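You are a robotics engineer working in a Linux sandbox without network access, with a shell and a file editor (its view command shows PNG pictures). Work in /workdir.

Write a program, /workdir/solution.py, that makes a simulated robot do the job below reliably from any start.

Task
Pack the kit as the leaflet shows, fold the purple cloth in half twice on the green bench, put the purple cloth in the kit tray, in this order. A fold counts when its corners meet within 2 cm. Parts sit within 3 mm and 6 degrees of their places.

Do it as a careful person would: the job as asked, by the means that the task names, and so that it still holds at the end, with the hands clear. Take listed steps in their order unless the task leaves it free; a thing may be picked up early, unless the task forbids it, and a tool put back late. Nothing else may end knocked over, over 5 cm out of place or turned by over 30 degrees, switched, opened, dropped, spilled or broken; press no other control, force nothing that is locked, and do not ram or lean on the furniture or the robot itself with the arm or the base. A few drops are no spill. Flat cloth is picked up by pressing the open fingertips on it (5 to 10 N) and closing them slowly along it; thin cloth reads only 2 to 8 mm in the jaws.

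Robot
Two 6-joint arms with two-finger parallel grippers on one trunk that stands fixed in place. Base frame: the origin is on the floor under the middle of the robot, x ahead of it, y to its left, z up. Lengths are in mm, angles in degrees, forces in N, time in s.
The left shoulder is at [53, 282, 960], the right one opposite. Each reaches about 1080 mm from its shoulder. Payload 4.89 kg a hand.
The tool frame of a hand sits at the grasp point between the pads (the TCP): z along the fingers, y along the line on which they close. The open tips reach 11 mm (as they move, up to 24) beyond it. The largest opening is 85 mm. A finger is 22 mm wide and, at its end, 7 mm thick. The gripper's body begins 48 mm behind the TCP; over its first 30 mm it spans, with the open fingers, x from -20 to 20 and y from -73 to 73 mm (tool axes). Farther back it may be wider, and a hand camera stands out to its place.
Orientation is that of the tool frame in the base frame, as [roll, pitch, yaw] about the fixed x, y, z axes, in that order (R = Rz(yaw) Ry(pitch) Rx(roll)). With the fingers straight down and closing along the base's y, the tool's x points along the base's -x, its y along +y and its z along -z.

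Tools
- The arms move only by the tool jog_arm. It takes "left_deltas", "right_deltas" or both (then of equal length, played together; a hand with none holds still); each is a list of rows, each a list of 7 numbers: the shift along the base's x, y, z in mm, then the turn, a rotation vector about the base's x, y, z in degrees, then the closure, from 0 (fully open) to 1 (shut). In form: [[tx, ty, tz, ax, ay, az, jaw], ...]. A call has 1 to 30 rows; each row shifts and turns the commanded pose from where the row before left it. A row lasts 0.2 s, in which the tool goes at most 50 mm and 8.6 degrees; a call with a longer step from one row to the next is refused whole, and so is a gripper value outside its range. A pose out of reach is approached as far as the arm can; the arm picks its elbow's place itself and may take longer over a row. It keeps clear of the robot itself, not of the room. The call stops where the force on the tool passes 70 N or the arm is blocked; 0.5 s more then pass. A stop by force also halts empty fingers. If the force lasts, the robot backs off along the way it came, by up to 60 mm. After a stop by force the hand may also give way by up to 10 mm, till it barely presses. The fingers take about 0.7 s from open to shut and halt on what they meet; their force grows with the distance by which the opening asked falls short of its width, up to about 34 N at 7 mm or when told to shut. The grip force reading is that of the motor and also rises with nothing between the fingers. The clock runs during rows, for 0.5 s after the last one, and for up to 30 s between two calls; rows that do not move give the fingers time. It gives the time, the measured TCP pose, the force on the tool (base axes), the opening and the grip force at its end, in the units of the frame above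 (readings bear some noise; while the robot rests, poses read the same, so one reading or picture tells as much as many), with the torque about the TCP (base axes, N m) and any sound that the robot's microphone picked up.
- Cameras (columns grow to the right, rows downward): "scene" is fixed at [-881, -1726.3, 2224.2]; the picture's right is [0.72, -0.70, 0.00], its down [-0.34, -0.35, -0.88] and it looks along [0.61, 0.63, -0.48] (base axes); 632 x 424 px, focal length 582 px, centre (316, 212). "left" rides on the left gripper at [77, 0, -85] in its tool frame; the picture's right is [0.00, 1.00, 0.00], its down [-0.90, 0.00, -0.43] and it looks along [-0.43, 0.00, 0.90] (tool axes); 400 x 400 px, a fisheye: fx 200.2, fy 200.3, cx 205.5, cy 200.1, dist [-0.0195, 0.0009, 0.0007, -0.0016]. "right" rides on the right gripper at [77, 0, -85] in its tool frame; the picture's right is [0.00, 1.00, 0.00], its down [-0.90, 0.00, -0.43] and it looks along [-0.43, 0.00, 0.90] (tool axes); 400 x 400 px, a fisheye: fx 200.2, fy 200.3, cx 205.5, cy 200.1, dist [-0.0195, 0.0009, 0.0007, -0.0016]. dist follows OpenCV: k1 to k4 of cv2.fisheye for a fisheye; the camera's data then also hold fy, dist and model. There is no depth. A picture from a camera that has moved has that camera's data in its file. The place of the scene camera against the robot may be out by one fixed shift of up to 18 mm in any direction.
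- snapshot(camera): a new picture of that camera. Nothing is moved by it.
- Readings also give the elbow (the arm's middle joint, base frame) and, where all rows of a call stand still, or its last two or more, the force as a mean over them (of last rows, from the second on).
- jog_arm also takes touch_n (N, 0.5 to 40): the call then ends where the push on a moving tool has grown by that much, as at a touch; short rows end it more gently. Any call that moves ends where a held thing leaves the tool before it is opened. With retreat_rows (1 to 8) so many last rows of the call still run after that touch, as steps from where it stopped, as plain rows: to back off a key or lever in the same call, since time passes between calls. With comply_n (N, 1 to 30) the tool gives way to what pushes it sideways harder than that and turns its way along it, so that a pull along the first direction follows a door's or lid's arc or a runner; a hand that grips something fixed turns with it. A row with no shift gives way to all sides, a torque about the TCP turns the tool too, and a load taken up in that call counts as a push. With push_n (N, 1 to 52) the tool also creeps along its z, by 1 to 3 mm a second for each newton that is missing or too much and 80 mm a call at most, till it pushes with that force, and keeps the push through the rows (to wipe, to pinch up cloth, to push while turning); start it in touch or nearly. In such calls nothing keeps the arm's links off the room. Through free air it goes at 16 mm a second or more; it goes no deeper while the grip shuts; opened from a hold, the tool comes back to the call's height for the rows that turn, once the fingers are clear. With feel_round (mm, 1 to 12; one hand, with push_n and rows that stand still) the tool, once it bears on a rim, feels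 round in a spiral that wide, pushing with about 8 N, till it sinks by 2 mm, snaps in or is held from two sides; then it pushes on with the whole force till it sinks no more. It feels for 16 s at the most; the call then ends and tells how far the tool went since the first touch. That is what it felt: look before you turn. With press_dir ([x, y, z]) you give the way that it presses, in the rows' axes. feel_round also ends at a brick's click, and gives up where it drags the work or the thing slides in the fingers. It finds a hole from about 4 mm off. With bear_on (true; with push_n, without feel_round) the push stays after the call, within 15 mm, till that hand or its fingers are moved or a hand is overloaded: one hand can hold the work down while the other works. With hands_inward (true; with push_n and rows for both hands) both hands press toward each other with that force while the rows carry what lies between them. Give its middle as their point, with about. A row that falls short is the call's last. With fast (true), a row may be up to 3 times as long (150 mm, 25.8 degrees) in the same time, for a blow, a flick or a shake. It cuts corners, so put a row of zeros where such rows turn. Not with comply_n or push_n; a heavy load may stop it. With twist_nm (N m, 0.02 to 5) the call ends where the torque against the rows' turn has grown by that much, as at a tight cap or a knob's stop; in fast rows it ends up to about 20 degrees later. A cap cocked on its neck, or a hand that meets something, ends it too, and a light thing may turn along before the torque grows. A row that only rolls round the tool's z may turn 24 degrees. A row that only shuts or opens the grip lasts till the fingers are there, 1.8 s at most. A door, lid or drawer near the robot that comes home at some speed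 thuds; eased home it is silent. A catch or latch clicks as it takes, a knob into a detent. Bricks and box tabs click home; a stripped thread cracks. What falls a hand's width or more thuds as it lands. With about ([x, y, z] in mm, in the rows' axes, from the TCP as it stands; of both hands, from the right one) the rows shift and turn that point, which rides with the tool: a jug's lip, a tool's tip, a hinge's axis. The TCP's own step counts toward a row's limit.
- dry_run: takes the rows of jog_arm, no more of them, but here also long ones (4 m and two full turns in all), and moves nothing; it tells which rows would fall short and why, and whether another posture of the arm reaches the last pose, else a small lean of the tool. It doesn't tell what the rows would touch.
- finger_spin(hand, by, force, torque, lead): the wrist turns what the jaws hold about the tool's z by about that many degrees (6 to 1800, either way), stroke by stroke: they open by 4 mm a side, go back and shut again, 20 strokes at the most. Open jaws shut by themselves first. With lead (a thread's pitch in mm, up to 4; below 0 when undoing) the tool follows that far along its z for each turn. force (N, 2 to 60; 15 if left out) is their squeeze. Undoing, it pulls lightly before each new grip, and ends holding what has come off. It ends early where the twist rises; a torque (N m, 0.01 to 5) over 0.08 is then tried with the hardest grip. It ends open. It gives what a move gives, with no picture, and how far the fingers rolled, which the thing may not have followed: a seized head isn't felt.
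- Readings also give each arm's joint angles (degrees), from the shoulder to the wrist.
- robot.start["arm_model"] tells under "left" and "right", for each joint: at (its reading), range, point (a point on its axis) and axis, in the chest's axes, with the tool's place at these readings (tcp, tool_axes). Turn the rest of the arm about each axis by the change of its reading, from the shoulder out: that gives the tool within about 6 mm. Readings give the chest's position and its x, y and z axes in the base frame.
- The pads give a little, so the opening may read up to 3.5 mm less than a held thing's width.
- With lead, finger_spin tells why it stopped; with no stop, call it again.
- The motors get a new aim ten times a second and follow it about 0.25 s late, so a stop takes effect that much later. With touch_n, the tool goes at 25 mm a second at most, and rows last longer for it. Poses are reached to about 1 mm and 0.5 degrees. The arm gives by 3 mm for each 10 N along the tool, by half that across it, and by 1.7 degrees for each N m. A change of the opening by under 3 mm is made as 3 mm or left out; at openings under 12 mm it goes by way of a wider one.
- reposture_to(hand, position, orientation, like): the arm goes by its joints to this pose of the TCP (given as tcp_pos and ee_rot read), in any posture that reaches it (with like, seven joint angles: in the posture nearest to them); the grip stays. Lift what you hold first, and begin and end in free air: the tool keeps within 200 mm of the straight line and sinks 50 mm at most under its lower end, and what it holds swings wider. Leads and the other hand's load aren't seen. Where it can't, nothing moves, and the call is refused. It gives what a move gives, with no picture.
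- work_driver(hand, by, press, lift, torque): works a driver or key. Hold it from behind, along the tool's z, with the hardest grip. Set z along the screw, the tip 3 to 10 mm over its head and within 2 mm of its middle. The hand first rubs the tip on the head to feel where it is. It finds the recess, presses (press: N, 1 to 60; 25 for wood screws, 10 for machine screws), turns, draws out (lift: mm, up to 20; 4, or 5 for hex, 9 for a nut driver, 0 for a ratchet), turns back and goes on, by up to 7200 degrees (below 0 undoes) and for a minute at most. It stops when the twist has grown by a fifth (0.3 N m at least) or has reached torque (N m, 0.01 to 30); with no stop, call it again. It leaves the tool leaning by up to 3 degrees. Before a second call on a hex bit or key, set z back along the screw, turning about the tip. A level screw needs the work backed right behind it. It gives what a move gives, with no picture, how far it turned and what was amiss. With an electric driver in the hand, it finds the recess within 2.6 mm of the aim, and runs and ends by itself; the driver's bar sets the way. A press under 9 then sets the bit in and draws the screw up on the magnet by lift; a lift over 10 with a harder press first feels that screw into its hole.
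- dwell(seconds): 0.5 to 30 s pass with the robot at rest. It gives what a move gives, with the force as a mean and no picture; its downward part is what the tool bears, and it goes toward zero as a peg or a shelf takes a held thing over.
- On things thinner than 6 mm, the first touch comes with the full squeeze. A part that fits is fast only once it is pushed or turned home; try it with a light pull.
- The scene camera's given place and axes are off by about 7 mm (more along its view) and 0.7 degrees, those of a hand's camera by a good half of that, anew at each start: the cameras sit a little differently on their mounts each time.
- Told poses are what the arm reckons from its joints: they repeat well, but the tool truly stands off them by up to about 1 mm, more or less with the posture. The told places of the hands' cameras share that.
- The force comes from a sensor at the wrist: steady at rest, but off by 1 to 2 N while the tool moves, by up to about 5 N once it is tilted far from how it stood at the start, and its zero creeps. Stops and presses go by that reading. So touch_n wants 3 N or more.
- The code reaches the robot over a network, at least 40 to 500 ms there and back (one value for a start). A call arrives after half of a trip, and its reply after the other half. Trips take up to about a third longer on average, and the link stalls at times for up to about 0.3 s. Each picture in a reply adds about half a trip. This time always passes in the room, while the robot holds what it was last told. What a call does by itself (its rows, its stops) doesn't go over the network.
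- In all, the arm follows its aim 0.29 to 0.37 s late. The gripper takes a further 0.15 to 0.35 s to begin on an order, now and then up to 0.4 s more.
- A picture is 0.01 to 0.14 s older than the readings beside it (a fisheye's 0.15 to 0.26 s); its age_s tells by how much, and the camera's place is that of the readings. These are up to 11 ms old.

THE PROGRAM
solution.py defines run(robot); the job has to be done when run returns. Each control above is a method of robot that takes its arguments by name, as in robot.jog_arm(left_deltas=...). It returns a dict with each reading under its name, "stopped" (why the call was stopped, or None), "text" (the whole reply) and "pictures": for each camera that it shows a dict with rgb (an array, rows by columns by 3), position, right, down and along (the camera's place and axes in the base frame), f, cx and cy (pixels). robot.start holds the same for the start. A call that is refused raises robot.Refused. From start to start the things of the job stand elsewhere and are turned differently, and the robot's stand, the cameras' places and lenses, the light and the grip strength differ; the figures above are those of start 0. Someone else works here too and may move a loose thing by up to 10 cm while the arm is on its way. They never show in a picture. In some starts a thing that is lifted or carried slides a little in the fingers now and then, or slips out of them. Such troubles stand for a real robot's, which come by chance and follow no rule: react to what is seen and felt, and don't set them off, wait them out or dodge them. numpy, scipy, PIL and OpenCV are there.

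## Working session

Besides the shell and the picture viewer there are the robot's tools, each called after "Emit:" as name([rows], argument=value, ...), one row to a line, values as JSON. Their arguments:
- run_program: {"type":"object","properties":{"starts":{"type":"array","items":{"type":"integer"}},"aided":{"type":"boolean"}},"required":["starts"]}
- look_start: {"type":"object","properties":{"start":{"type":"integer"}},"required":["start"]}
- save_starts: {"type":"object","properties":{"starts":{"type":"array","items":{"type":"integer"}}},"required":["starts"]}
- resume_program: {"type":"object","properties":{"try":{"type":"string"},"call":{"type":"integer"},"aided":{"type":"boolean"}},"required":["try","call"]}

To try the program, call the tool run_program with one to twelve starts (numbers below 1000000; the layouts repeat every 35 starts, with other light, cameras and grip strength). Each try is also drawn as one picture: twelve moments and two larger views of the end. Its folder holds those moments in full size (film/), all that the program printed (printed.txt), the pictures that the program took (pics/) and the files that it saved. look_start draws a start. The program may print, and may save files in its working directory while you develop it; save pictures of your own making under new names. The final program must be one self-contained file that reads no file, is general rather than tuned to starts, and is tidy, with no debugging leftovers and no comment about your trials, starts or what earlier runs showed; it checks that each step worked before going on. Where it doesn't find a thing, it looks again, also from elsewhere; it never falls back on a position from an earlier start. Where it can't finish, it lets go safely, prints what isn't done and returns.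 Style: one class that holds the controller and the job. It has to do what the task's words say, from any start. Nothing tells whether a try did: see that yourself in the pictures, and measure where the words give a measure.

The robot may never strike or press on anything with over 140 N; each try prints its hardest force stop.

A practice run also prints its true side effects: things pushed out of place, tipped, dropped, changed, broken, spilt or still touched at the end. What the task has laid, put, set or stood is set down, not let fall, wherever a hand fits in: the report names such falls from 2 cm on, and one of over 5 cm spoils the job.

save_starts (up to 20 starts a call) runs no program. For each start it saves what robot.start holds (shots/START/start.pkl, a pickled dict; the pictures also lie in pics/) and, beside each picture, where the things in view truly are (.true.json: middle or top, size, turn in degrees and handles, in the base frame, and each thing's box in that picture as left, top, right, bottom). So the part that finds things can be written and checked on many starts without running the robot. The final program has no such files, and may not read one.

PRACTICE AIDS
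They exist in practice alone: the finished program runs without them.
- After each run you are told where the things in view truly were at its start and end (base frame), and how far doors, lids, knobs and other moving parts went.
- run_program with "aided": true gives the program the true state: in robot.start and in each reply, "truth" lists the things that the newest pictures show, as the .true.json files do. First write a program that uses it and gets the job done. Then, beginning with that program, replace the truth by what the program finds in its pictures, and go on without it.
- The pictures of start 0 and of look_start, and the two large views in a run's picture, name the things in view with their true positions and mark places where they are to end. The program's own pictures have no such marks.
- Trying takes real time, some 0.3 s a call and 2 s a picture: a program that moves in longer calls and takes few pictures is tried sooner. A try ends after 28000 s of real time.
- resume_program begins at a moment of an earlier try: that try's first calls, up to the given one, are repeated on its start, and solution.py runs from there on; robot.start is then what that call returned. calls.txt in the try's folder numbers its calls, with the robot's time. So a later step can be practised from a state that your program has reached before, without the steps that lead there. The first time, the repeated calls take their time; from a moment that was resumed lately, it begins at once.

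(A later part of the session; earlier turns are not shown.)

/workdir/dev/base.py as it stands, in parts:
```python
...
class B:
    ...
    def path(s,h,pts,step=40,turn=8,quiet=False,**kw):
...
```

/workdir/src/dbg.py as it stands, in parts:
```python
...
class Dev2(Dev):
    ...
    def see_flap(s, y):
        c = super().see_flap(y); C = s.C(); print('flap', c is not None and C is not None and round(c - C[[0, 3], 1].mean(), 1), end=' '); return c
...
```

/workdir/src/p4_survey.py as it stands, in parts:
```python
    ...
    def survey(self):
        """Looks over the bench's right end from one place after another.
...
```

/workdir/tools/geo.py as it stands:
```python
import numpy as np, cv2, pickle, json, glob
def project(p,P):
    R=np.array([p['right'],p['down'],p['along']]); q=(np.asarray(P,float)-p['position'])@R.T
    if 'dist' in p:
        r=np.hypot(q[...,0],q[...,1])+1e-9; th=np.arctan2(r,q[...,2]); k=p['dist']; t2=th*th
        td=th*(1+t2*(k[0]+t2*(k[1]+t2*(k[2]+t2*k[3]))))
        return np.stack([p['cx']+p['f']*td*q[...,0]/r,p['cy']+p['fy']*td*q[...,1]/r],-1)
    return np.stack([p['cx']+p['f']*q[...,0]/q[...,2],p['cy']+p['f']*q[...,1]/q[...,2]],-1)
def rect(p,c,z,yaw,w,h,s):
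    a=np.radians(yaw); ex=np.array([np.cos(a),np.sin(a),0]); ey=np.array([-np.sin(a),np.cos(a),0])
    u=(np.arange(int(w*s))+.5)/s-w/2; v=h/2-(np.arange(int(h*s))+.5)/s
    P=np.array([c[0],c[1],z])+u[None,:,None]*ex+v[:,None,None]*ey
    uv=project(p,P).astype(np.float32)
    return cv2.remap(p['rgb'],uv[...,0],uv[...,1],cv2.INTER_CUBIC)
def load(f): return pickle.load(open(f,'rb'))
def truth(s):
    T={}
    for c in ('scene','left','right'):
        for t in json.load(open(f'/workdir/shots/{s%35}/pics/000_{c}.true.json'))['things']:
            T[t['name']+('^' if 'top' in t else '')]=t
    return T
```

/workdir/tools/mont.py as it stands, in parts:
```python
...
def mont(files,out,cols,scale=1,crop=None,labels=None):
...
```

```bash
cd /workdir; ls runs/051_start1 | tr '\n' ' '; echo; ls runs/051_start31 | tail -14 | tr '\n' ' '; python - <<'EOF'
import sys,glob; sys.path[:0]=['/workdir/tools']
from geo import *; from mont import mont
fs=[glob.glob(f'runs/051_start{s}/*see_flap.pkl')[0] for s in (14,7,13)]+sorted(glob.glob('runs/051_start1/*left_insert.pkl'))[:2]+sorted(glob.glob('runs/051_start12/*left_insert.pkl'))[:1]+sorted(glob.glob('runs/051_start19/*right_insert.pkl'))[-1:]+sorted(glob.glob('runs/051_start19/*survey.pkl'))[-9:-8]
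mont([load(f)['rgb'] for f in fs],'tmp/a.png',4,1.0,labels=[f[9:-4] for f in fs])
EOF
```

```text
calls.txt film film.png pics printed.txt solution.py v001_left_find_tray.pkl v002_left_calibrate.pkl v003_left_calibrate.pkl v004_left_calibrate.pkl v005_right_find_tray.pkl v006_right_calibrate.pkl v007_right_calibrate.pkl v008_right_calibrate.pkl v009_right_survey.pkl v010_right_survey.pkl v011_right_survey.pkl v012_right_survey.pkl v013_right_survey.pkl v014_right_survey.pkl v015_right_survey.pkl v016_right_survey.pkl v017_right_read_leaflet.pkl v018_left_take.pkl v019_left_take.pkl v020_left_insert.pkl v021_left_find_tray.pkl v022_left_insert.pkl v023_left_find_tray.pkl v024_left_insert.pkl v025_left_find_tray.pkl 
v047_right_take.pkl v048_right_take.pkl v049_right_insert.pkl v050_right_is_seated.pkl v051_right_take.pkl v052_right_take.pkl v053_right_insert.pkl v054_right_is_seated.pkl v055_left_see_cloth.pkl v056_left_find_edge.pkl v057_left_see_cloth.pkl v058_left_see_cloth.pkl v059_left_see_cloth.pkl v060_left_see_cloth.pkl 
```

View /workdir/tmp/a.png

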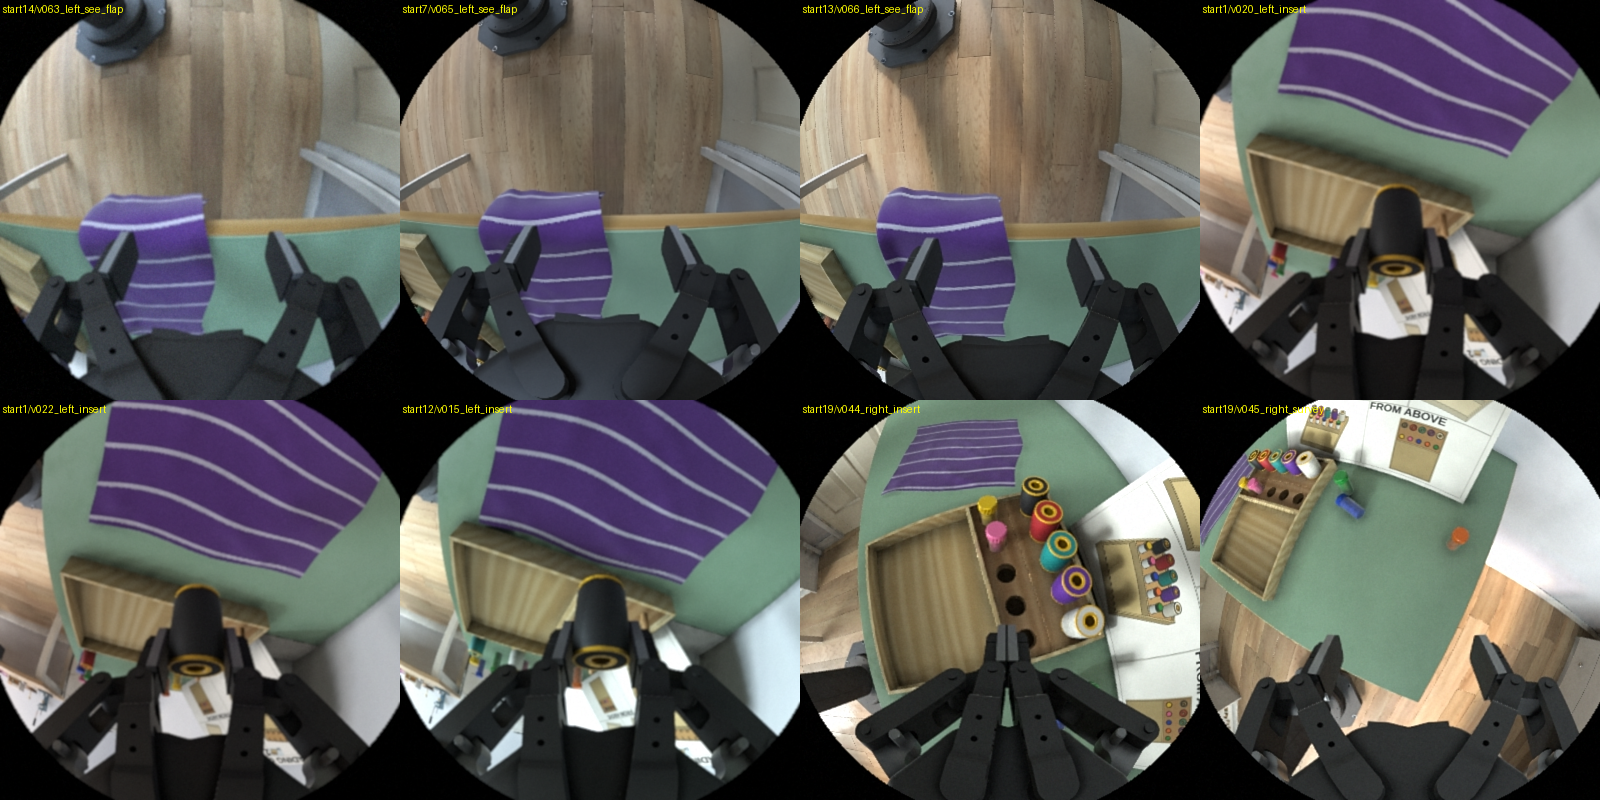

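```bash
cd /workdir; ls; ls src dev tools; wc -l src/*.py; cat build.sh
```

```text
__pycache__
build.sh
dev
mk.sh
pics
runs
shots
solution.py
src
start0
tmp
tools
dev:
base.py
c1.py
c10.py
c11.py
c12.py
c13.py
c14.py
c15.py
c16.py
c17.py
c18.py
c19.py
c2.py
c20.py
c21.py
c22.py
c23.py
c24.py
c25.py
c26.py
c27.py
c28.py
c29.py
c3.py
c30.py
c31.py
c32.py
c33.py
c34.py
c35.py
c36.py
c4.py
c5.py
c6.py
c7.py
c8.py
c9.py
cl.py
e1.py
e2.py
f1.py
m.py
pn.py
q.py
r.py
s.py
s1.py
t.py
u.py
v.py
w.py
x.py
y.py
z.py

src:
dbg.py
p0_head.py
p1_move.py
p2_see.py
p3_plan.py
p4_survey.py
p5_kit.py
p6_cloth_see.py
p7_cloth.py
p9_run.py

tools:
ba.py
geo.py
kin.py
mont.py
off.py
plan_test.py
q.py
tab.py
tg.py
tr.py
va.py
vb.py
vw.py
vw2.py
vw3.py
vw4.py
vw5.py
vw6.py
   80 src/dbg.py
  136 src/p0_head.py
   91 src/p1_move.py
  135 src/p2_see.py
   67 src/p3_plan.py
  255 src/p4_survey.py
  159 src/p5_kit.py
   80 src/p6_cloth_see.py
  241 src/p7_cloth.py
   28 src/p9_run.py
 1272 total
#!/bin/bash
cd /workdir; cat src/p[0-9]*.py > solution.py; for f in "$@"; do cat $f >> solution.py; done; python -m py_compile solution.py && wc -l solution.py
```

```bash
cd /workdir; cat src/p0_head.py src/p1_move.py src/p2_see.py
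```

```text
"""Packs the sewing kit as its leaflet shows, folds the cloth twice and lays it in the tray."""
import re
from dataclasses import dataclass
from itertools import combinations

import cv2
import numpy as np
from scipy import ndimage
from scipy.optimize import least_squares, linear_sum_assignment
from scipy.spatial.transform import Rotation

HANDS = ("left", "right")
UP = np.array([0.0, 0.0, 1.0])
SIDE = {"left": 1, "right": -1}
ROLL = {"left": 0, "right": 180}            # the right hand works with its camera on top
CAMERA = np.array([77.0, 0.0, -85.0])       # a hand's camera in its tool frame
FINGER_TIP = 24.0                           # how far shut fingers reach beyond the TCP

# Sizes of the things, in mm. In the tray's frame u runs along the rack, to the right as the
# leaflet draws it, and v from the cloth's compartment toward the rack.
BENCH = 740.0
EDGE_BAND = 10.5        # the bare wood in front of the bench's green top
TRAY_HALF = np.array([112.0, 145.0])
TRAY_RIM, RACK_TOP, PEG_TOP, TRAY_FLOOR = BENCH + 38, BENCH + 24, BENCH + 58, BENCH + 5
HOLE_RADIUS = 11.75
SLOTS_U = 42.0 * np.arange(-2, 3)
COMPARTMENT_V, COMPARTMENT_HALF = -59.0, np.array([106.0, 80.0])
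KINDS = {
    "spool": dict(radius=17.0, height=52.0, row_v=111.5, bite=8.0, seat=RACK_TOP),
    "tube": dict(radius=12.0, height=56.0, row_v=50.0, bite=5.0, seat=TRAY_FLOOR),
}
LEAFLET_LEAN = 28.0
CARRY = BENCH + 86      # the level of a carried part's foot: over everything on the bench
PAD_SPOTS = ((0, 7), (0, 13), (4, 17))      # where on a pad to take a part: across it, along it
JAW_PLAY = 3.0          # between each open finger and a part

CLOTH = 262.0           # a side of the open cloth
CLOTH_TOP = BENCH + 1
OVERHANG = 65.0         # how far the once folded cloth hangs over the bench's edge to be taken
DOWNWARD = [0, 0, -1]


class Failure(Exception):
    """A step could not be done."""


@dataclass
class View:
    """A hand camera's picture, with the place and the axes (as rows) that it was taken from."""
    rgb: np.ndarray
    origin: np.ndarray
    axes: np.ndarray
    lens: dict


@dataclass(eq=False)
class Part:
    """A spool or a tube: where it stands, on which level, and the slot that it belongs in."""
    kind: str
    colour: np.ndarray
    xy: np.ndarray
    foot: float = BENCH
    slot: int = -1
    seated: bool = False

    @property
    def radius(self):
        return KINDS[self.kind]["radius"]

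    @property
    def height(self):
        return KINDS[self.kind]["height"]

    @property
    def top(self):
        return self.foot + self.height


def unit(v):
    return np.asarray(v, float) / np.linalg.norm(v)


def at(xy, z):
    """Points of the plan, raised to the height z."""
    xy = np.asarray(xy, float)[..., :2]
    return np.concatenate([xy, np.broadcast_to(z, xy.shape[:-1])[..., None]], -1)


def heading(degrees):
    a = np.radians(degrees)
    return np.stack([np.cos(a), np.sin(a)], -1)


def bearing(v):
    return float(np.degrees(np.arctan2(v[1], v[0])))


def turn(axis, degrees):
    return Rotation.from_rotvec(np.asarray(axis, float) * degrees, degrees=True).as_matrix()


def attitude(toward, lean, roll=0):
    """Tool axes for fingers that lean toward a bearing.

    With no roll they close across that bearing, and the camera is below the leaning hand.
    """
    return turn(UP, toward) @ turn([0, -1, 0], lean) @ turn(UP, roll) @ np.diag([-1.0, 1.0, -1.0])


def plan_grid(middle, half):
    """A square of points around a middle, a millimetre apart."""
    span = np.arange(-half, half + 1.0)
    return np.stack(np.meshgrid(span, span, indexing="ij"), -1) + middle[:2]


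def disc(radius):
    return cv2.getStructuringElement(cv2.MORPH_ELLIPSE, (2 * radius + 1, 2 * radius + 1))


def chroma(rgb):
    """Red and blue against green, as log ratios: the colour apart from the light's strength."""
    log = np.log(np.maximum(rgb, 0) + 10.0)
    return log[..., [0, 2]] - log[..., 1:2]


def warmth(rgb):
    return chroma(rgb) @ np.float32([1, -1])


def yellowness(rgb):
    return np.maximum(np.minimum(rgb[..., 0], rgb[..., 1]) - rgb[..., 2], 0)


PARKED = {"left": ([600, 520, 1030], attitude(0, 0)), "right": ([640, -330, 1000], attitude(50, 20, 180))}


class KitPacker:
    """The controller of the two arms and the job that they do."""

    def __init__(self, robot):
        self.robot = robot
        self.reading = robot.start
        self.gap = {hand: 85.0 for hand in HANDS}
        self.mount = {hand: np.zeros(6) for hand in HANDS}
        self.busy = "right"
        self.parts = []
        self.tray_middle = self.tray_axes = self.leaflet_foot = self.edge = None

    # ------------------------------------------------------------------ moving

    def pose(self, hand):
        axes = Rotation.from_euler("xyz", self.reading[hand + "_ee_rot"], degrees=True).as_matrix()
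        return np.array(self.reading[hand + "_tcp_pos"], float), axes

    def play(self, *legs, step=45.0, twist=8.0, **options):
        """Moves through the legs and tells whether the hands got to the end of them.

        A leg maps hands to (position, axes, gap), where None keeps what is; under "rows" it may
        name the least number of rows that it lasts.
        """
        hands = [hand for hand in HANDS if any(hand in leg for leg in legs)]
        now = {hand: (*self.pose(hand), self.gap[hand]) for hand in hands}
        rows, owners = {hand: [] for hand in hands}, []
        for number, leg in enumerate(legs):
            count, changes = leg.get("rows", 1), {}
            for hand in hands:
                old = now[hand]
                new = now[hand] = [o if n is None else n for o, n in zip(old, leg.get(hand, old))]
                shift = np.asarray(new[0], float) - old[0]
                swing = Rotation.from_matrix(new[1] @ old[1].T).as_rotvec(degrees=True)
                count = int(np.ceil(max(count, np.linalg.norm(shift) / step, np.linalg.norm(swing) / twist)))
                changes[hand] = np.r_[shift, swing], old[2], new[2]
            owners += [number] * count
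            for hand, (change, old_gap, new_gap) in changes.items():
                for gap in np.linspace(old_gap, new_gap, count + 1)[1:]:
                    rows[hand].append([*(change / count).tolist(), float(np.clip(1 - gap / 85, 0, 1))])
        for first in range(0, len(owners), 30):
            deltas = {hand + "_deltas": rows[hand][first:first + 30] for hand in hands}
            self.reading = self.robot.jog_arm(**deltas, **options)
            stop = self.reading["stopped"] or ""
            row = re.search(r"row (\d+)", stop)
            last = min(first + (int(row[1]) if row else 30), len(owners)) - 1
            for hand in hands:
                self.gap[hand] = 85 * (1 - rows[hand][last][6])
            if "left the tool" in stop:         # also told when fingers only leave the cloth that they touched
                rest = legs[owners[last]:]
                return self.play({**dict.fromkeys(hands, (None, None, None)), **rest[0]}, *rest[1:],
                                 step=step, twist=twist, **options)
            if stop or any("out of reach" in key for key in self.reading):
                return False
        return True

    def go(self, hand, position=None, axes=None, gap=None, rows=1, **options):
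        return self.play({hand: (position, axes, gap), "rows": rows}, **options)

    def settle(self, hand, position, axes):
        """Takes out what is left of a move's error."""
        for _ in range(3):
            here, turned = self.pose(hand)
            if (np.linalg.norm(here - position) < 0.3
                    and Rotation.from_matrix(turned @ axes.T).magnitude() < np.radians(0.2)):
                break
            self.go(hand, position, axes, rows=2)

    def look(self, hand):
        self.reading = self.robot.dwell(seconds=0.5)        # a picture lags, so come to rest first
        return self.as_view(hand, self.robot.snapshot(camera=hand)["pictures"][hand])

    def look_from(self, hand, place, axes):
        """Brings the hand's camera to a place, or as near to it as the arm gets, and looks."""
        self.go(hand, np.asarray(place, float) - axes @ CAMERA, axes)
        return self.look(hand)

    @staticmethod
    def in_reach(hand, position, axes):
        """Whether the arm gets to the pose without being stretched out or wound up at the wrist."""
        side = SIDE[hand]
        wrist = position - 241.8 * axes[:, 2] - [60, 420 * side, 960]
        across = np.hypot(*wrist[:2])
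        if across < 250:
            return False
        forward = at(heading(bearing(wrist) + side * np.degrees(np.arcsin(133.7 / across))), 0)
        link = unit(np.cross(axes[:, 2], np.cross(UP, forward)))
        forearm = wrist - 100 * link
        roll = np.degrees(np.arctan2(axes[:, 1] @ link, -axes[:, 0] @ link))
        return bool(np.hypot(forearm @ forward, forearm[2]) < 803 and -120 < roll < 170)

    # ------------------------------------------------------------------ seeing

    def as_view(self, hand, picture):
        """The picture with the camera's place corrected by the mount's measured error."""
        axes = np.array([picture[k] for k in ("right", "down", "along")], float)
        origin, axes = self.remount(np.array(picture["position"], float), axes, self.mount[hand])
        return View(np.asarray(picture["rgb"], np.float32), origin, axes, picture)

    @staticmethod
    def remount(origin, axes, error):
        return origin + error[:3] @ axes, turn(error[3:], 1) @ axes

    @staticmethod
    def sample(view, points):
        """The colours in which a two-dimensional array of points in the room appears."""
        q = (points - view.origin) @ view.axes.T
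        off_axis = np.hypot(q[..., 0], q[..., 1]) + 1e-9
        angle = np.arctan2(off_axis, q[..., 2])
        lens = view.lens
        spread = angle * np.polyval([*lens["dist"][::-1], 1.0], angle ** 2) / off_axis
        cols = (lens["cx"] + lens["f"] * spread * q[..., 0]).astype(np.float32)
        rows = (lens["cy"] + lens["fy"] * spread * q[..., 1]).astype(np.float32)
        return cv2.remap(view.rgb, cols, rows, cv2.INTER_CUBIC)

    def plan_view(self, view, z, middle, half):
        """The picture laid out on the level z, and the x and y of each of its pixels."""
        grid = plan_grid(middle, half)
        return self.sample(view, at(grid, z)), grid

    @staticmethod
    def ring_mean(image, inner, outer):
        span = np.arange(-int(outer) - 1, int(outer) + 2)
        r = np.hypot(span[:, None], span)
        kernel = np.clip(np.minimum(r - inner, outer - r) + 0.5, 0, 1).astype(np.float32)
        return cv2.filter2D(image, -1, kernel / kernel.sum())

    @staticmethod
    def peaks(score, least, grid, most=14):
        found = np.argwhere((score == ndimage.maximum_filter(score, 21)) & (score > least))
        found = found[np.argsort(-score[tuple(found.T)])][:most]
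        return [grid[tuple(k)] for k in found]

    def ring_colour(self, view, xy, z, radii):
        points = xy + np.asarray(radii, float)[:, None, None] * heading(np.arange(0, 360, 15))
        return np.median(self.sample(view, at(points, z)).reshape(-1, 3), 0)

    def fit_circle(self, view, kind, xy, z):
        """The middle of a hole or of a part's top near xy, from its edges; None if there is none."""
        xy = np.array(xy[:2], float)
        start = xy.copy()
        offsets = np.arange(-6, 6.01, 0.25)
        edges = {"hole": [(HOLE_RADIUS, 1)], "tube": [(11.8, 1)], "spool": [(8.9, -1), (14.0, 1)]}[kind]
        faint = {"hole": 0.1, "tube": 2.0, "spool": 0.4}[kind]
        for window in (4.0, 2.5, 1.5, 1.2):
            spokes = heading(np.arange(0, 360, 7.5))
            if kind == "tube":      # toward the camera the cap's side hides the edge of its top
                away = (xy - view.origin[:2]) / (view.origin[2] - z)
                spokes = spokes[spokes @ away > -0.03]
                own = self.ring_colour(view, xy, z, [2, 4, 6])
            misses, strengths = [], []
            for radius, sign in edges:
                rgb = self.sample(view, at(xy + spokes[:, None] * (radius + offsets)[:, None], z))
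                if kind == "tube":
                    level = np.linalg.norm(rgb - own, axis=-1)
                    level += 60 * np.linalg.norm(chroma(rgb) - chroma(own), axis=-1)
                else:
                    level = yellowness(rgb) if kind == "spool" else np.sqrt(np.maximum(rgb.sum(-1), 1))
                slope = np.maximum(sign * ndimage.gaussian_filter1d(level, 1.5, order=1), 0)
                weight = (slope * np.exp(-0.5 * (offsets / window) ** 2)) ** 4 + 1e-12
                misses.append(weight @ offsets / weight.sum(1))
                strengths.append(weight.max(1) ** 0.25)
            misses, strengths = np.concatenate(misses), np.concatenate(strengths)
            terms = np.c_[np.tile(spokes, (len(edges), 1)), np.repeat(np.eye(len(edges)), len(spokes), 0)]
            clear = np.minimum(strengths / min(np.median(strengths), 3 * faint), 1)
            weight = clear
            for _ in range(6):
                normal = terms.T @ (terms * weight[:, None]) + np.diag([0.1, 0.1] + [4.0] * len(edges))
                fit = np.linalg.solve(normal, terms.T @ (weight * misses))
                left = misses - terms @ fit
                weight = clear / (1 + (left / 0.4) ** 2)
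            xy += fit[:2]
        on_circle = np.mean((np.abs(left) < 0.7) & (clear > 0.3))
        self.dbg = (on_circle, fit[2:], np.median(strengths))
        if (on_circle < 0.65 or np.abs(fit[2:]).max() > 1.3 or np.median(strengths) < faint
                or np.linalg.norm(xy - start) > 9):
            return None
        return xy

    def find_holes(self, view, middle, half):
        image, grid = self.plan_view(view, RACK_TOP, middle, half)
        light = np.log(np.maximum(image.mean(-1), 0) + 10)
        around = self.ring_mean(light, 13.5, 16.5)
        uneven = np.sqrt(np.maximum(self.ring_mean(light ** 2, 13.5, 16.5) - around ** 2, 0))
        score = around - self.ring_mean(light, -1, 10) - 1.5 * uneven
        fits = [self.fit_circle(view, "hole", xy, RACK_TOP) for xy in self.peaks(score, 0.25, grid)]
        return [xy for xy in fits if xy is not None]

    def find_tops(self, view, kind, foot, middle, half):
        """The parts of one kind that stand upright on the level foot, as (xy, colour)."""
        z = foot + KINDS[kind]["height"]
        image, grid = self.plan_view(view, z, middle, half)
        if kind == "spool":
            span = np.arange(-16, 17)
            r = np.hypot(span[:, None], span)
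            rings = np.exp(-0.5 * ((r - 7.3) / 1.8) ** 2) + 0.7 * np.exp(-0.5 * ((r - 15.2) / 1.5) ** 2)
            rings = np.where(r < 16.5, rings - rings[r < 16.5].mean(), 0).astype(np.float32)
            yellow = yellowness(image)
            spread = self.ring_mean(yellow ** 2, -1, 16.5) - self.ring_mean(yellow, -1, 16.5) ** 2
            score = cv2.filter2D(yellow, -1, rings / np.sqrt((rings ** 2).sum() * (r < 16.5).sum()))
            guesses = self.peaks(score / np.sqrt(np.maximum(spread, 0) + 9), 0.35, grid)
        else:
            tint = chroma(image)
            inside = self.ring_mean(tint, -1, 9.5)
            uneven = np.sqrt(np.maximum(self.ring_mean(tint ** 2, -1, 9.5) - inside ** 2, 0).sum(-1))
            contrast = np.linalg.norm(inside - self.ring_mean(tint, 13, 17), axis=-1)
            guesses = self.peaks(contrast - 1.5 * uneven, 0.12, grid, 24)
        tops = []
        for guess in guesses:
            xy = self.fit_circle(view, kind, guess, z)
            if xy is None or any(np.linalg.norm(xy - other) < 15 for other, _ in tops):
                continue
            colour = self.top_colour(view, kind, xy, z)
            if colour is not None:
                tops.append((xy, colour))
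        return tops

    def top_colour(self, view, kind, xy, z):
        """The tint of a part's top and, for a spool, its lightness against its own yellow ring."""
        if kind == "tube":
            rgb = self.ring_colour(view, xy, z, [2, 5, 8])
            return np.r_[chroma(rgb), 0.0] if np.linalg.norm(chroma(rgb)) > 0.45 else None
        rgb = self.ring_colour(view, xy, z, [11, 12])
        ring = self.ring_colour(view, xy, z, [7, 8])
        return np.r_[chroma(rgb), np.log((rgb.mean() + 10) / (ring.mean() + 10))]
```

```bash
cd /workdir; cat src/p3_plan.py src/p4_survey.py
```

```text
    # ------------------------------------------------------------------ planning grasps

    def on_tray(self, u, v):
        return self.tray_middle + np.stack(np.broadcast_arrays(u, v), -1) @ self.tray_axes

    def slot_place(self, kind, slot):
        return self.on_tray(SLOTS_U[slot], KINDS[kind]["row_v"])

    @staticmethod
    def hand_shape(gap):
        """Points on the outside of a hand, in its tool frame."""
        half = gap / 2
        blocks = [  # half width, inner and outer side, from and to along the fingers
            (11, half, half + 7, -15, 22), (14, half + 5, half + 22, -30, -18), (18, half, half + 30, -48, -32),
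            (20, 0, max(half + 30, 62), -78, -48), (42, 0, 45, -160, -80), (60, 0, 60, -290, -170)]
        points = [[x, side * y, z] for width, inner, outer, back, front in blocks for side in (-1, 1)
                  for x in (-width, 0, width) for y in (inner, outer) for z in np.linspace(back, front, 5)]
        return np.array(points + [CAMERA + 22 * side * d for d in np.eye(3) for side in (-1, 1)])

    def clearance(self, part, xy, points):
        """The room between points of a hand and everything but the part, which is to stand at xy."""
        posts = [(*other.xy, other.radius, other.top) for other in self.parts
                 if part is None or (other.kind, other.slot) != (part.kind, part.slot)]
        posts += [(*peg, 5, PEG_TOP) for peg in self.slot_place("spool", np.arange(5))
                  if np.linalg.norm(peg - xy) > 10]
        posts = np.array(posts)[:, None]
        low = points[points[:, 2] < CARRY + 10]
        by_posts = np.maximum(np.linalg.norm(low[:, :2] - posts[..., :2], axis=-1) - posts[..., 2],
                              low[:, 2] - posts[..., 3])
        outside = (np.abs((low[:, :2] - self.tray_middle) @ self.tray_axes.T) - TRAY_HALF).max(1)
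        by_walls = np.maximum(np.maximum(outside, -outside - 6), low[:, 2] - TRAY_RIM)
        leaflet = self.leaflet_foot - 8 + (points[:, 2] - BENCH) * np.tan(np.radians(LEAFLET_LEAN))
        return float(min(by_posts.min(initial=99), by_walls.min(initial=99), (leaflet - points[:, 0]).min()))

    def best_approach(self, hand, part, xy, top, lean, grip):
        """The most room that a hand can have with the part's top at a place, and its axes for that."""
        flipped = hand == "right"
        shape = self.hand_shape(2 * part.radius + 2 * JAW_PLAY)
        best = (-np.inf, None)
        for toward in range(10, 131, 5) if flipped else range(-120, 31, 5):
            axes = attitude(toward, lean, ROLL[hand])
            tcp = at(xy, top) - axes @ grip
            if self.in_reach(hand, tcp, axes) and self.in_reach(hand, tcp + 80 * UP, axes):
                room = self.clearance(part, xy, tcp + shape @ axes.T)
                room = min(room, 6) + 0.05 * min(room, 20) - 0.004 * abs(abs(toward) - 65)
                if room > best[0]:
                    best = (room, axes)
        return best

    def plan_transfer(self, hand, part, xy, foot):
        """How to take the part and stand it at xy: the tool's axes at either end, which have one
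        lean so that the part stays upright, and the place of the part's top in the tool frame."""
        best = (1.0, None)
        flipped = hand == "right"
        for lean in range(15, 51, 5) if flipped else (5, 15, 25):
            up = attitude(0, lean, ROLL[hand])[2]
            for rank, (across, along) in enumerate(PAD_SPOTS):
                grip = np.array([across if flipped else -across, 0, along]) + KINDS[part.kind]["bite"] * up
                room_to, put = self.best_approach(hand, part, xy, foot + part.height, lean, grip)
                if room_to > best[0]:
                    room_from, take = self.best_approach(hand, part, part.xy, part.top, lean, grip)
                    worth = min(room_from, room_to) - 0.03 * abs(lean - 35) - 0.7 * rank
                    if worth > best[0]:
                        best = (worth, (take, put, grip))
                        self.dbg = min(room_from, room_to), rank
        return best[1]

    # ------------------------------------------------------------------ the tray, the parts, the leaflet

    def find_row(self, view):
        """The rack's five holes, or the tubes in them, in a row; None if not all of them show."""
        middle = view.origin[:2] + view.axes[2, :2] * 100
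        points = self.find_holes(view, middle, 340)
        if any(part.seated and part.kind == "tube" for part in self.parts):
            points += [xy for xy, _ in self.find_tops(view, "tube", TRAY_FLOOR, middle, 340)]
        for first, last in combinations(points, 2):
            if abs(np.linalg.norm(last - first) / np.ptp(SLOTS_U) - 1) < 0.1:
                row = np.linspace(first, last, 5)
                misses = np.linalg.norm(row[:, None] - np.array(points), axis=-1)
                if misses.min(1).max() < 4:
                    return np.array(points)[misses.argmin(1)]
        return None

    def compartment_side(self, view, row):
        """The side of the row on which the tray goes on for the longer way: 1 left, -1 right, 0 unclear."""
        along = unit(row[-1] - row[0])
        across = np.array([-along[1], along[0]])
        wood = np.median(warmth(self.sample(view, at((row[1:] + row[:-1])[None] / 2, RACK_TOP))))

        def wooden(us, side):
            spots = row[2] + np.array(us)[:, None, None] * along + side * np.arange(115, 180, 8)[:, None] * across
            return np.mean(warmth(self.sample(view, at(spots, TRAY_RIM))) > wood - 0.35)

        left, right = (wooden((-90, -45, 0, 45, 90), side) - wooden((-130, 130), side) for side in (1, -1))
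        return np.sign(left - right) if max(left, right) > 0.7 and abs(left - right) > 0.25 else 0

    def set_tray(self, middle, yaw):
        self.tray_middle, self.tray_axes = np.asarray(middle), heading(np.array([yaw, yaw + 90]))

    def find_tray(self, hand):
        """Looks over the bench till the rack shows; gives the view and the row of holes in it."""
        axes = attitude(50, 25, 180) if hand == "right" else attitude(-10, 10)
        places = [(790, 40, 1040), (700, 120, 1040), (830, 150, 1040), (720, -80, 1040), (850, -40, 1000)]
        if self.tray_middle is not None:
            places.insert(0, (*self.tray_middle - [10, 30 if hand == "right" else -30], 1020))
        for place in places:
            view = self.look_from(hand, place, axes)
            row = self.find_row(view)
            side = 0 if row is None else self.compartment_side(view, row)
            if side:
                row = row[::-1] if side > 0 else row
                yaw = bearing(row[-1] - row[0])
                self.set_tray(row.mean(0) - KINDS["tube"]["row_v"] * heading(yaw + 90), yaw)
                return view, row
        raise Failure("the kit tray is not to be seen")

    def calibrate(self, hand):
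        """Finds how the hand's camera sits on its mount, from views of the rack from several sides."""
        if hand == "right":
            sides = [((-10, -40, 950), attitude(100, 30, 180)), ((-20, -30, 950), attitude(45, 42, 180)),
                     ((-60, 30, 990), attitude(60, 10, 180))]
        else:
            sides = [((-10, 110, 970), attitude(-90, 10)), ((-110, 40, 960), attitude(-10, 10)),
                     ((-70, -40, 1000), attitude(35, 0))]
        sights = [self.find_tray(hand)]
        for offset, axes in sides * 2:
            view = self.look_from(hand, at(self.slot_place("tube", 2), 0) + offset, axes)
            row = self.find_row(view)
            if row is not None and (row[-1] - row[0]) @ self.tray_axes[0] < 0:
                row = row[::-1]
            if row is not None and np.linalg.norm(row[2] - sights[0][1][2]) < 14:
                sights.append((view, row))
            else:
                again = self.find_tray(hand)
                if np.linalg.norm(again[1][2] - sights[0][1][2]) > 4:       # the tray has been moved
                    sights = [again]
            if len(sights) == 4:
                break
        rays = [(at(row, self.row_levels()) - view.origin) @ view.axes.T for view, row in sights]

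        def misfit(x):
            self.set_tray(x[6:8], x[8])
            misses = [x[:6] / [4, 4, 7, 0.4, 0.4, 0.4]]
            for (view, _), ray in zip(sights, rays):
                origin, axes = self.remount(view.origin, view.axes, x[:6])
                ray = ray @ axes
                seen = origin[:2] + ray[:, :2] * ((self.row_levels() - origin[2]) / ray[:, 2])[:, None]
                off = seen - self.slot_place("tube", np.arange(5))
                misses += [off.mean(0) / 0.4, (off - off.mean(0)).ravel() / 0.25]
            return np.concatenate(misses)

        start = np.r_[np.zeros(6), self.tray_middle, bearing(self.tray_axes[0])]
        found = least_squares(misfit, start, loss="soft_l1").x
        self.set_tray(found[6:8], found[8])
        self.mount[hand] = self.mount[hand] + found[:6]

    def row_levels(self):
        """The level of what shows in each slot of the tubes' row: the hole's rim or a tube's top."""
        levels = np.full(5, RACK_TOP)
        for part in self.parts:
            if part.seated and part.kind == "tube":
                levels[part.slot] = part.top
        return levels

    def track_tray(self, view, near):
        """Corrects the tray's place from the holes and parts that show around a point of it."""
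        marks = [("hole", self.slot_place("tube", slot), RACK_TOP, 1.0)
                 for slot in np.flatnonzero(self.row_levels() == RACK_TOP)]
        marks += [(part.kind, self.slot_place(part.kind, part.slot), part.top, 0.1)
                  for part in self.parts if part.seated]
        pairs = [(xy, self.fit_circle(view, kind, xy, z), trust / (1 + (np.linalg.norm(xy - near) / 80) ** 2))
                 for kind, xy, z, trust in marks]
        pairs = [pair for pair in pairs if pair[1] is not None]
        if len(pairs) < 2:
            return False
        expected, seen, weight = (np.array(column) for column in zip(*pairs))
        was, now = np.average(expected, 0, weight), np.average(seen, 0, weight)
        a, b = expected - was, seen - now
        angle = np.arctan2(weight @ (a[:, 0] * b[:, 1] - a[:, 1] * b[:, 0]), weight @ (a * b).sum(1) + 600)
        spin = turn(UP, np.degrees(angle))[:2, :2]
        if np.average(np.linalg.norm(a @ spin.T - b, axis=1), weights=weight) > 1.5:
            return False
        self.set_tray(now + spin @ (self.tray_middle - was), bearing(self.tray_axes[0]) + np.degrees(angle))
        for part in self.parts:
            if part.seated:
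                part.xy = self.slot_place(part.kind, part.slot)
        return True

    def standing_parts(self, view, foot=BENCH):
        """The parts that stand upright on a level, well inside the view."""
        middle = view.origin[:2] + view.axes[2, :2] * 60
        found = [Part(kind, colour, xy, foot) for kind in KINDS
                 for xy, colour in self.find_tops(view, kind, foot, middle, 1.15 * (view.origin[2] - foot))]

        def is_side_of(part, other):
            body = (view.origin[:2] - other.xy) * other.height / (view.origin[2] - foot)
            share = np.clip((part.xy - other.xy) @ body / (body @ body + 1e-6), 0, 1)
            return (part.kind == "tube" and (share > 0 or other.kind == "spool")
                    and np.linalg.norm(other.xy + share * body - part.xy) < other.radius + 3)

        def on_level(part):
            return (np.abs(self.tray_axes @ (part.xy - self.tray_middle)) < TRAY_HALF).all() == (foot > BENCH)

        return [part for part in found if on_level(part)
                and np.linalg.norm(part.xy - view.origin[:2]) < 1.1 * (view.origin[2] - part.top)
                and not any(other is not part and is_side_of(part, other) for other in found)]

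    def survey(self):
        """Looks over the bench's right end from one place after another.

        After each look it yields the view and the parts that two views so far agree on.
        """
        once, twice = [], []
        for place, toward in (((760, -190, 1060), 25), ((790, -290, 1010), 80), ((720, -90, 1010), 40),
                              ((870, -190, 1010), 35), ((660, -260, 1010), 25), ((780, -420, 1010), 60),
                              ((840, -300, 990), 25), ((840, -90, 990), 60), ((680, -150, 990), 90)):
            view = self.look_from("right", place, attitude(toward, 25, 180))
            seen = self.standing_parts(view)
            for part in seen:
                if any(self.alike(part, other) and np.linalg.norm(part.xy - other.xy) < 6 for other in once):
                    twice = [other for other in twice if not self.alike(part, other)
                             and np.linalg.norm(part.xy - other.xy) > 20] + [part]
            once += seen
            yield view, twice

    def find_parts(self):
        """Finds the five spools and the five tubes; gives the views that it took."""
        views = []
        for view, parts in self.survey():
            views.append(view)
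            if all(sum(part.kind == kind for part in parts) == 5 for kind in KINDS):
                self.parts = parts
                return views
        raise Failure("five spools and five tubes are not to be seen")

    def find_again(self, part):
        """Looks for a part that is not where it was, and notes where the other loose ones are now."""
        for _, parts in self.survey():
            found = False
            for seen in parts:
                known = min((other for other in self.parts if other.kind == seen.kind),
                            key=lambda other: self.colour_gap(seen, other))
                if not known.seated:
                    known.xy, known.foot = seen.xy, seen.foot
                    found |= known is part
            if found:
                return
        raise Failure(f"a {part.kind} is lost")

    @staticmethod
    def colour_gap(part, other):
        return np.linalg.norm((part.colour - other.colour) * [1, 0.6, 0.8])

    def alike(self, part, other):
        return part.kind == other.kind and self.colour_gap(part, other) < 0.33

    def find_drawing(self, view):
        """The leaflet's drawing of the kit from above: its place, and its colours by kind and slot."""
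        lean = np.radians(LEAFLET_LEAN)
        right, up = np.array([0.0, -1.0, 0.0]), np.array([np.sin(lean), 0.0, np.cos(lean)])
        corner = np.array([(self.leaflet_foot or 980) - 40 * np.tan(lean), view.origin[1] + 330, BENCH - 40])

        def in_room(pixels):
            return corner + pixels[..., :1] * right + pixels[..., 1:] * up

        page = self.sample(view, in_room(np.stack(np.meshgrid(np.arange(660.0), np.arange(380.0)), -1)))
        warm = cv2.GaussianBlur(warmth(page), (0, 0), 1)
        light = page.min(-1)
        brown = (warm - np.median(warm[light >= np.percentile(light, 85)]) > 0.24) & (page.max(-1) > 35)
        brown = cv2.morphologyEx(brown.astype(np.uint8), cv2.MORPH_OPEN, np.ones((3, 3)))
        for outline in cv2.findContours(brown, cv2.RETR_EXTERNAL, cv2.CHAIN_APPROX_SIMPLE)[0]:
            hull = cv2.convexHull(outline)
            middle, size, angle = cv2.minAreaRect(hull)
            if not (50 < min(size) < 130 and abs(max(size) / min(size) - 1.3) < 0.2
                    and cv2.contourArea(hull) > 0.88 * size[0] * size[1]):
                continue
            box = cv2.boxPoints((middle, size, angle))
            box = hull[np.linalg.norm(hull[:, 0] - box[:, None], axis=-1).argmin(1), 0].astype(np.float32)
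            for start in range(4):
                corners = np.roll(box, start, 0)
                if np.linalg.norm(corners[1] - corners[0]) > np.linalg.norm(corners[2] - corners[1]):
                    continue
                to_page = cv2.getPerspectiveTransform(
                    np.float32(TRAY_HALF * [[-1, -1], [1, -1], [1, 1], [-1, 1]]), corners)

                def dots(v, radius, warp=to_page):
                    spots = np.c_[SLOTS_U, np.full(5, v)][:, None] + radius * heading(np.arange(0, 360, 20))
                    return np.median(self.sample(view, in_room(cv2.perspectiveTransform(spots, warp))), 1)

                rack, tubes = dots(79, 4), dots(KINDS["tube"]["row_v"], 3)
                spools = dots(KINDS["spool"]["row_v"], 10)
                if (np.ptp(chroma(rack), axis=0).max() < 0.2
                        and np.linalg.norm(chroma(tubes) - chroma(rack), axis=1).min() > 0.2):
                    ray = in_room(np.array(middle)) - view.origin
                    place = view.origin + ray * (BENCH + 56 - view.origin[2]) / ray[2]
                    return place, {"tube": np.c_[chroma(tubes), np.zeros(5)],
                                   "spool": np.c_[chroma(spools), np.log(spools.mean(1) / rack.mean(1))]}
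        return None

    def read_leaflet(self, views):
        """Gives each part its slot, by the colours in the leaflet's drawing of the kit from above."""
        sights = [sight for sight in map(self.find_drawing, views) if sight]
        place = sights[0][0] if sights else np.array([1000.0, -170.0, BENCH + 56])
        for offset in ((-125, -20, 170), (-130, -70, 170), (-130, 40, 180), (-190, -130, 230), (-190, 110, 230)):
            sight = self.find_drawing(self.look_from("right", place + offset, attitude(25, 55, 180)))
            if sight is None:
                continue
            self.leaflet_foot = sight[0][0] - 56 * np.tan(np.radians(LEAFLET_LEAN))
            agreement = []
            for kind, drawn in sight[1].items():
                parts = [part for part in self.parts if part.kind == kind]
                drawn, real = (c - c.mean(0) for c in (drawn, np.array([part.colour for part in parts])))
                likeness = real @ drawn.T / np.linalg.norm(real) / np.linalg.norm(drawn)
                rows, slots = linear_sum_assignment(likeness, maximize=True)
                agreement.append(likeness[rows, slots].sum())
                for part, slot in zip(parts, slots):
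                    part.slot = int(slot)
            self.dbg = agreement
            if min(agreement) > 0.85:
                return
        raise Failure("the leaflet cannot be read")
```

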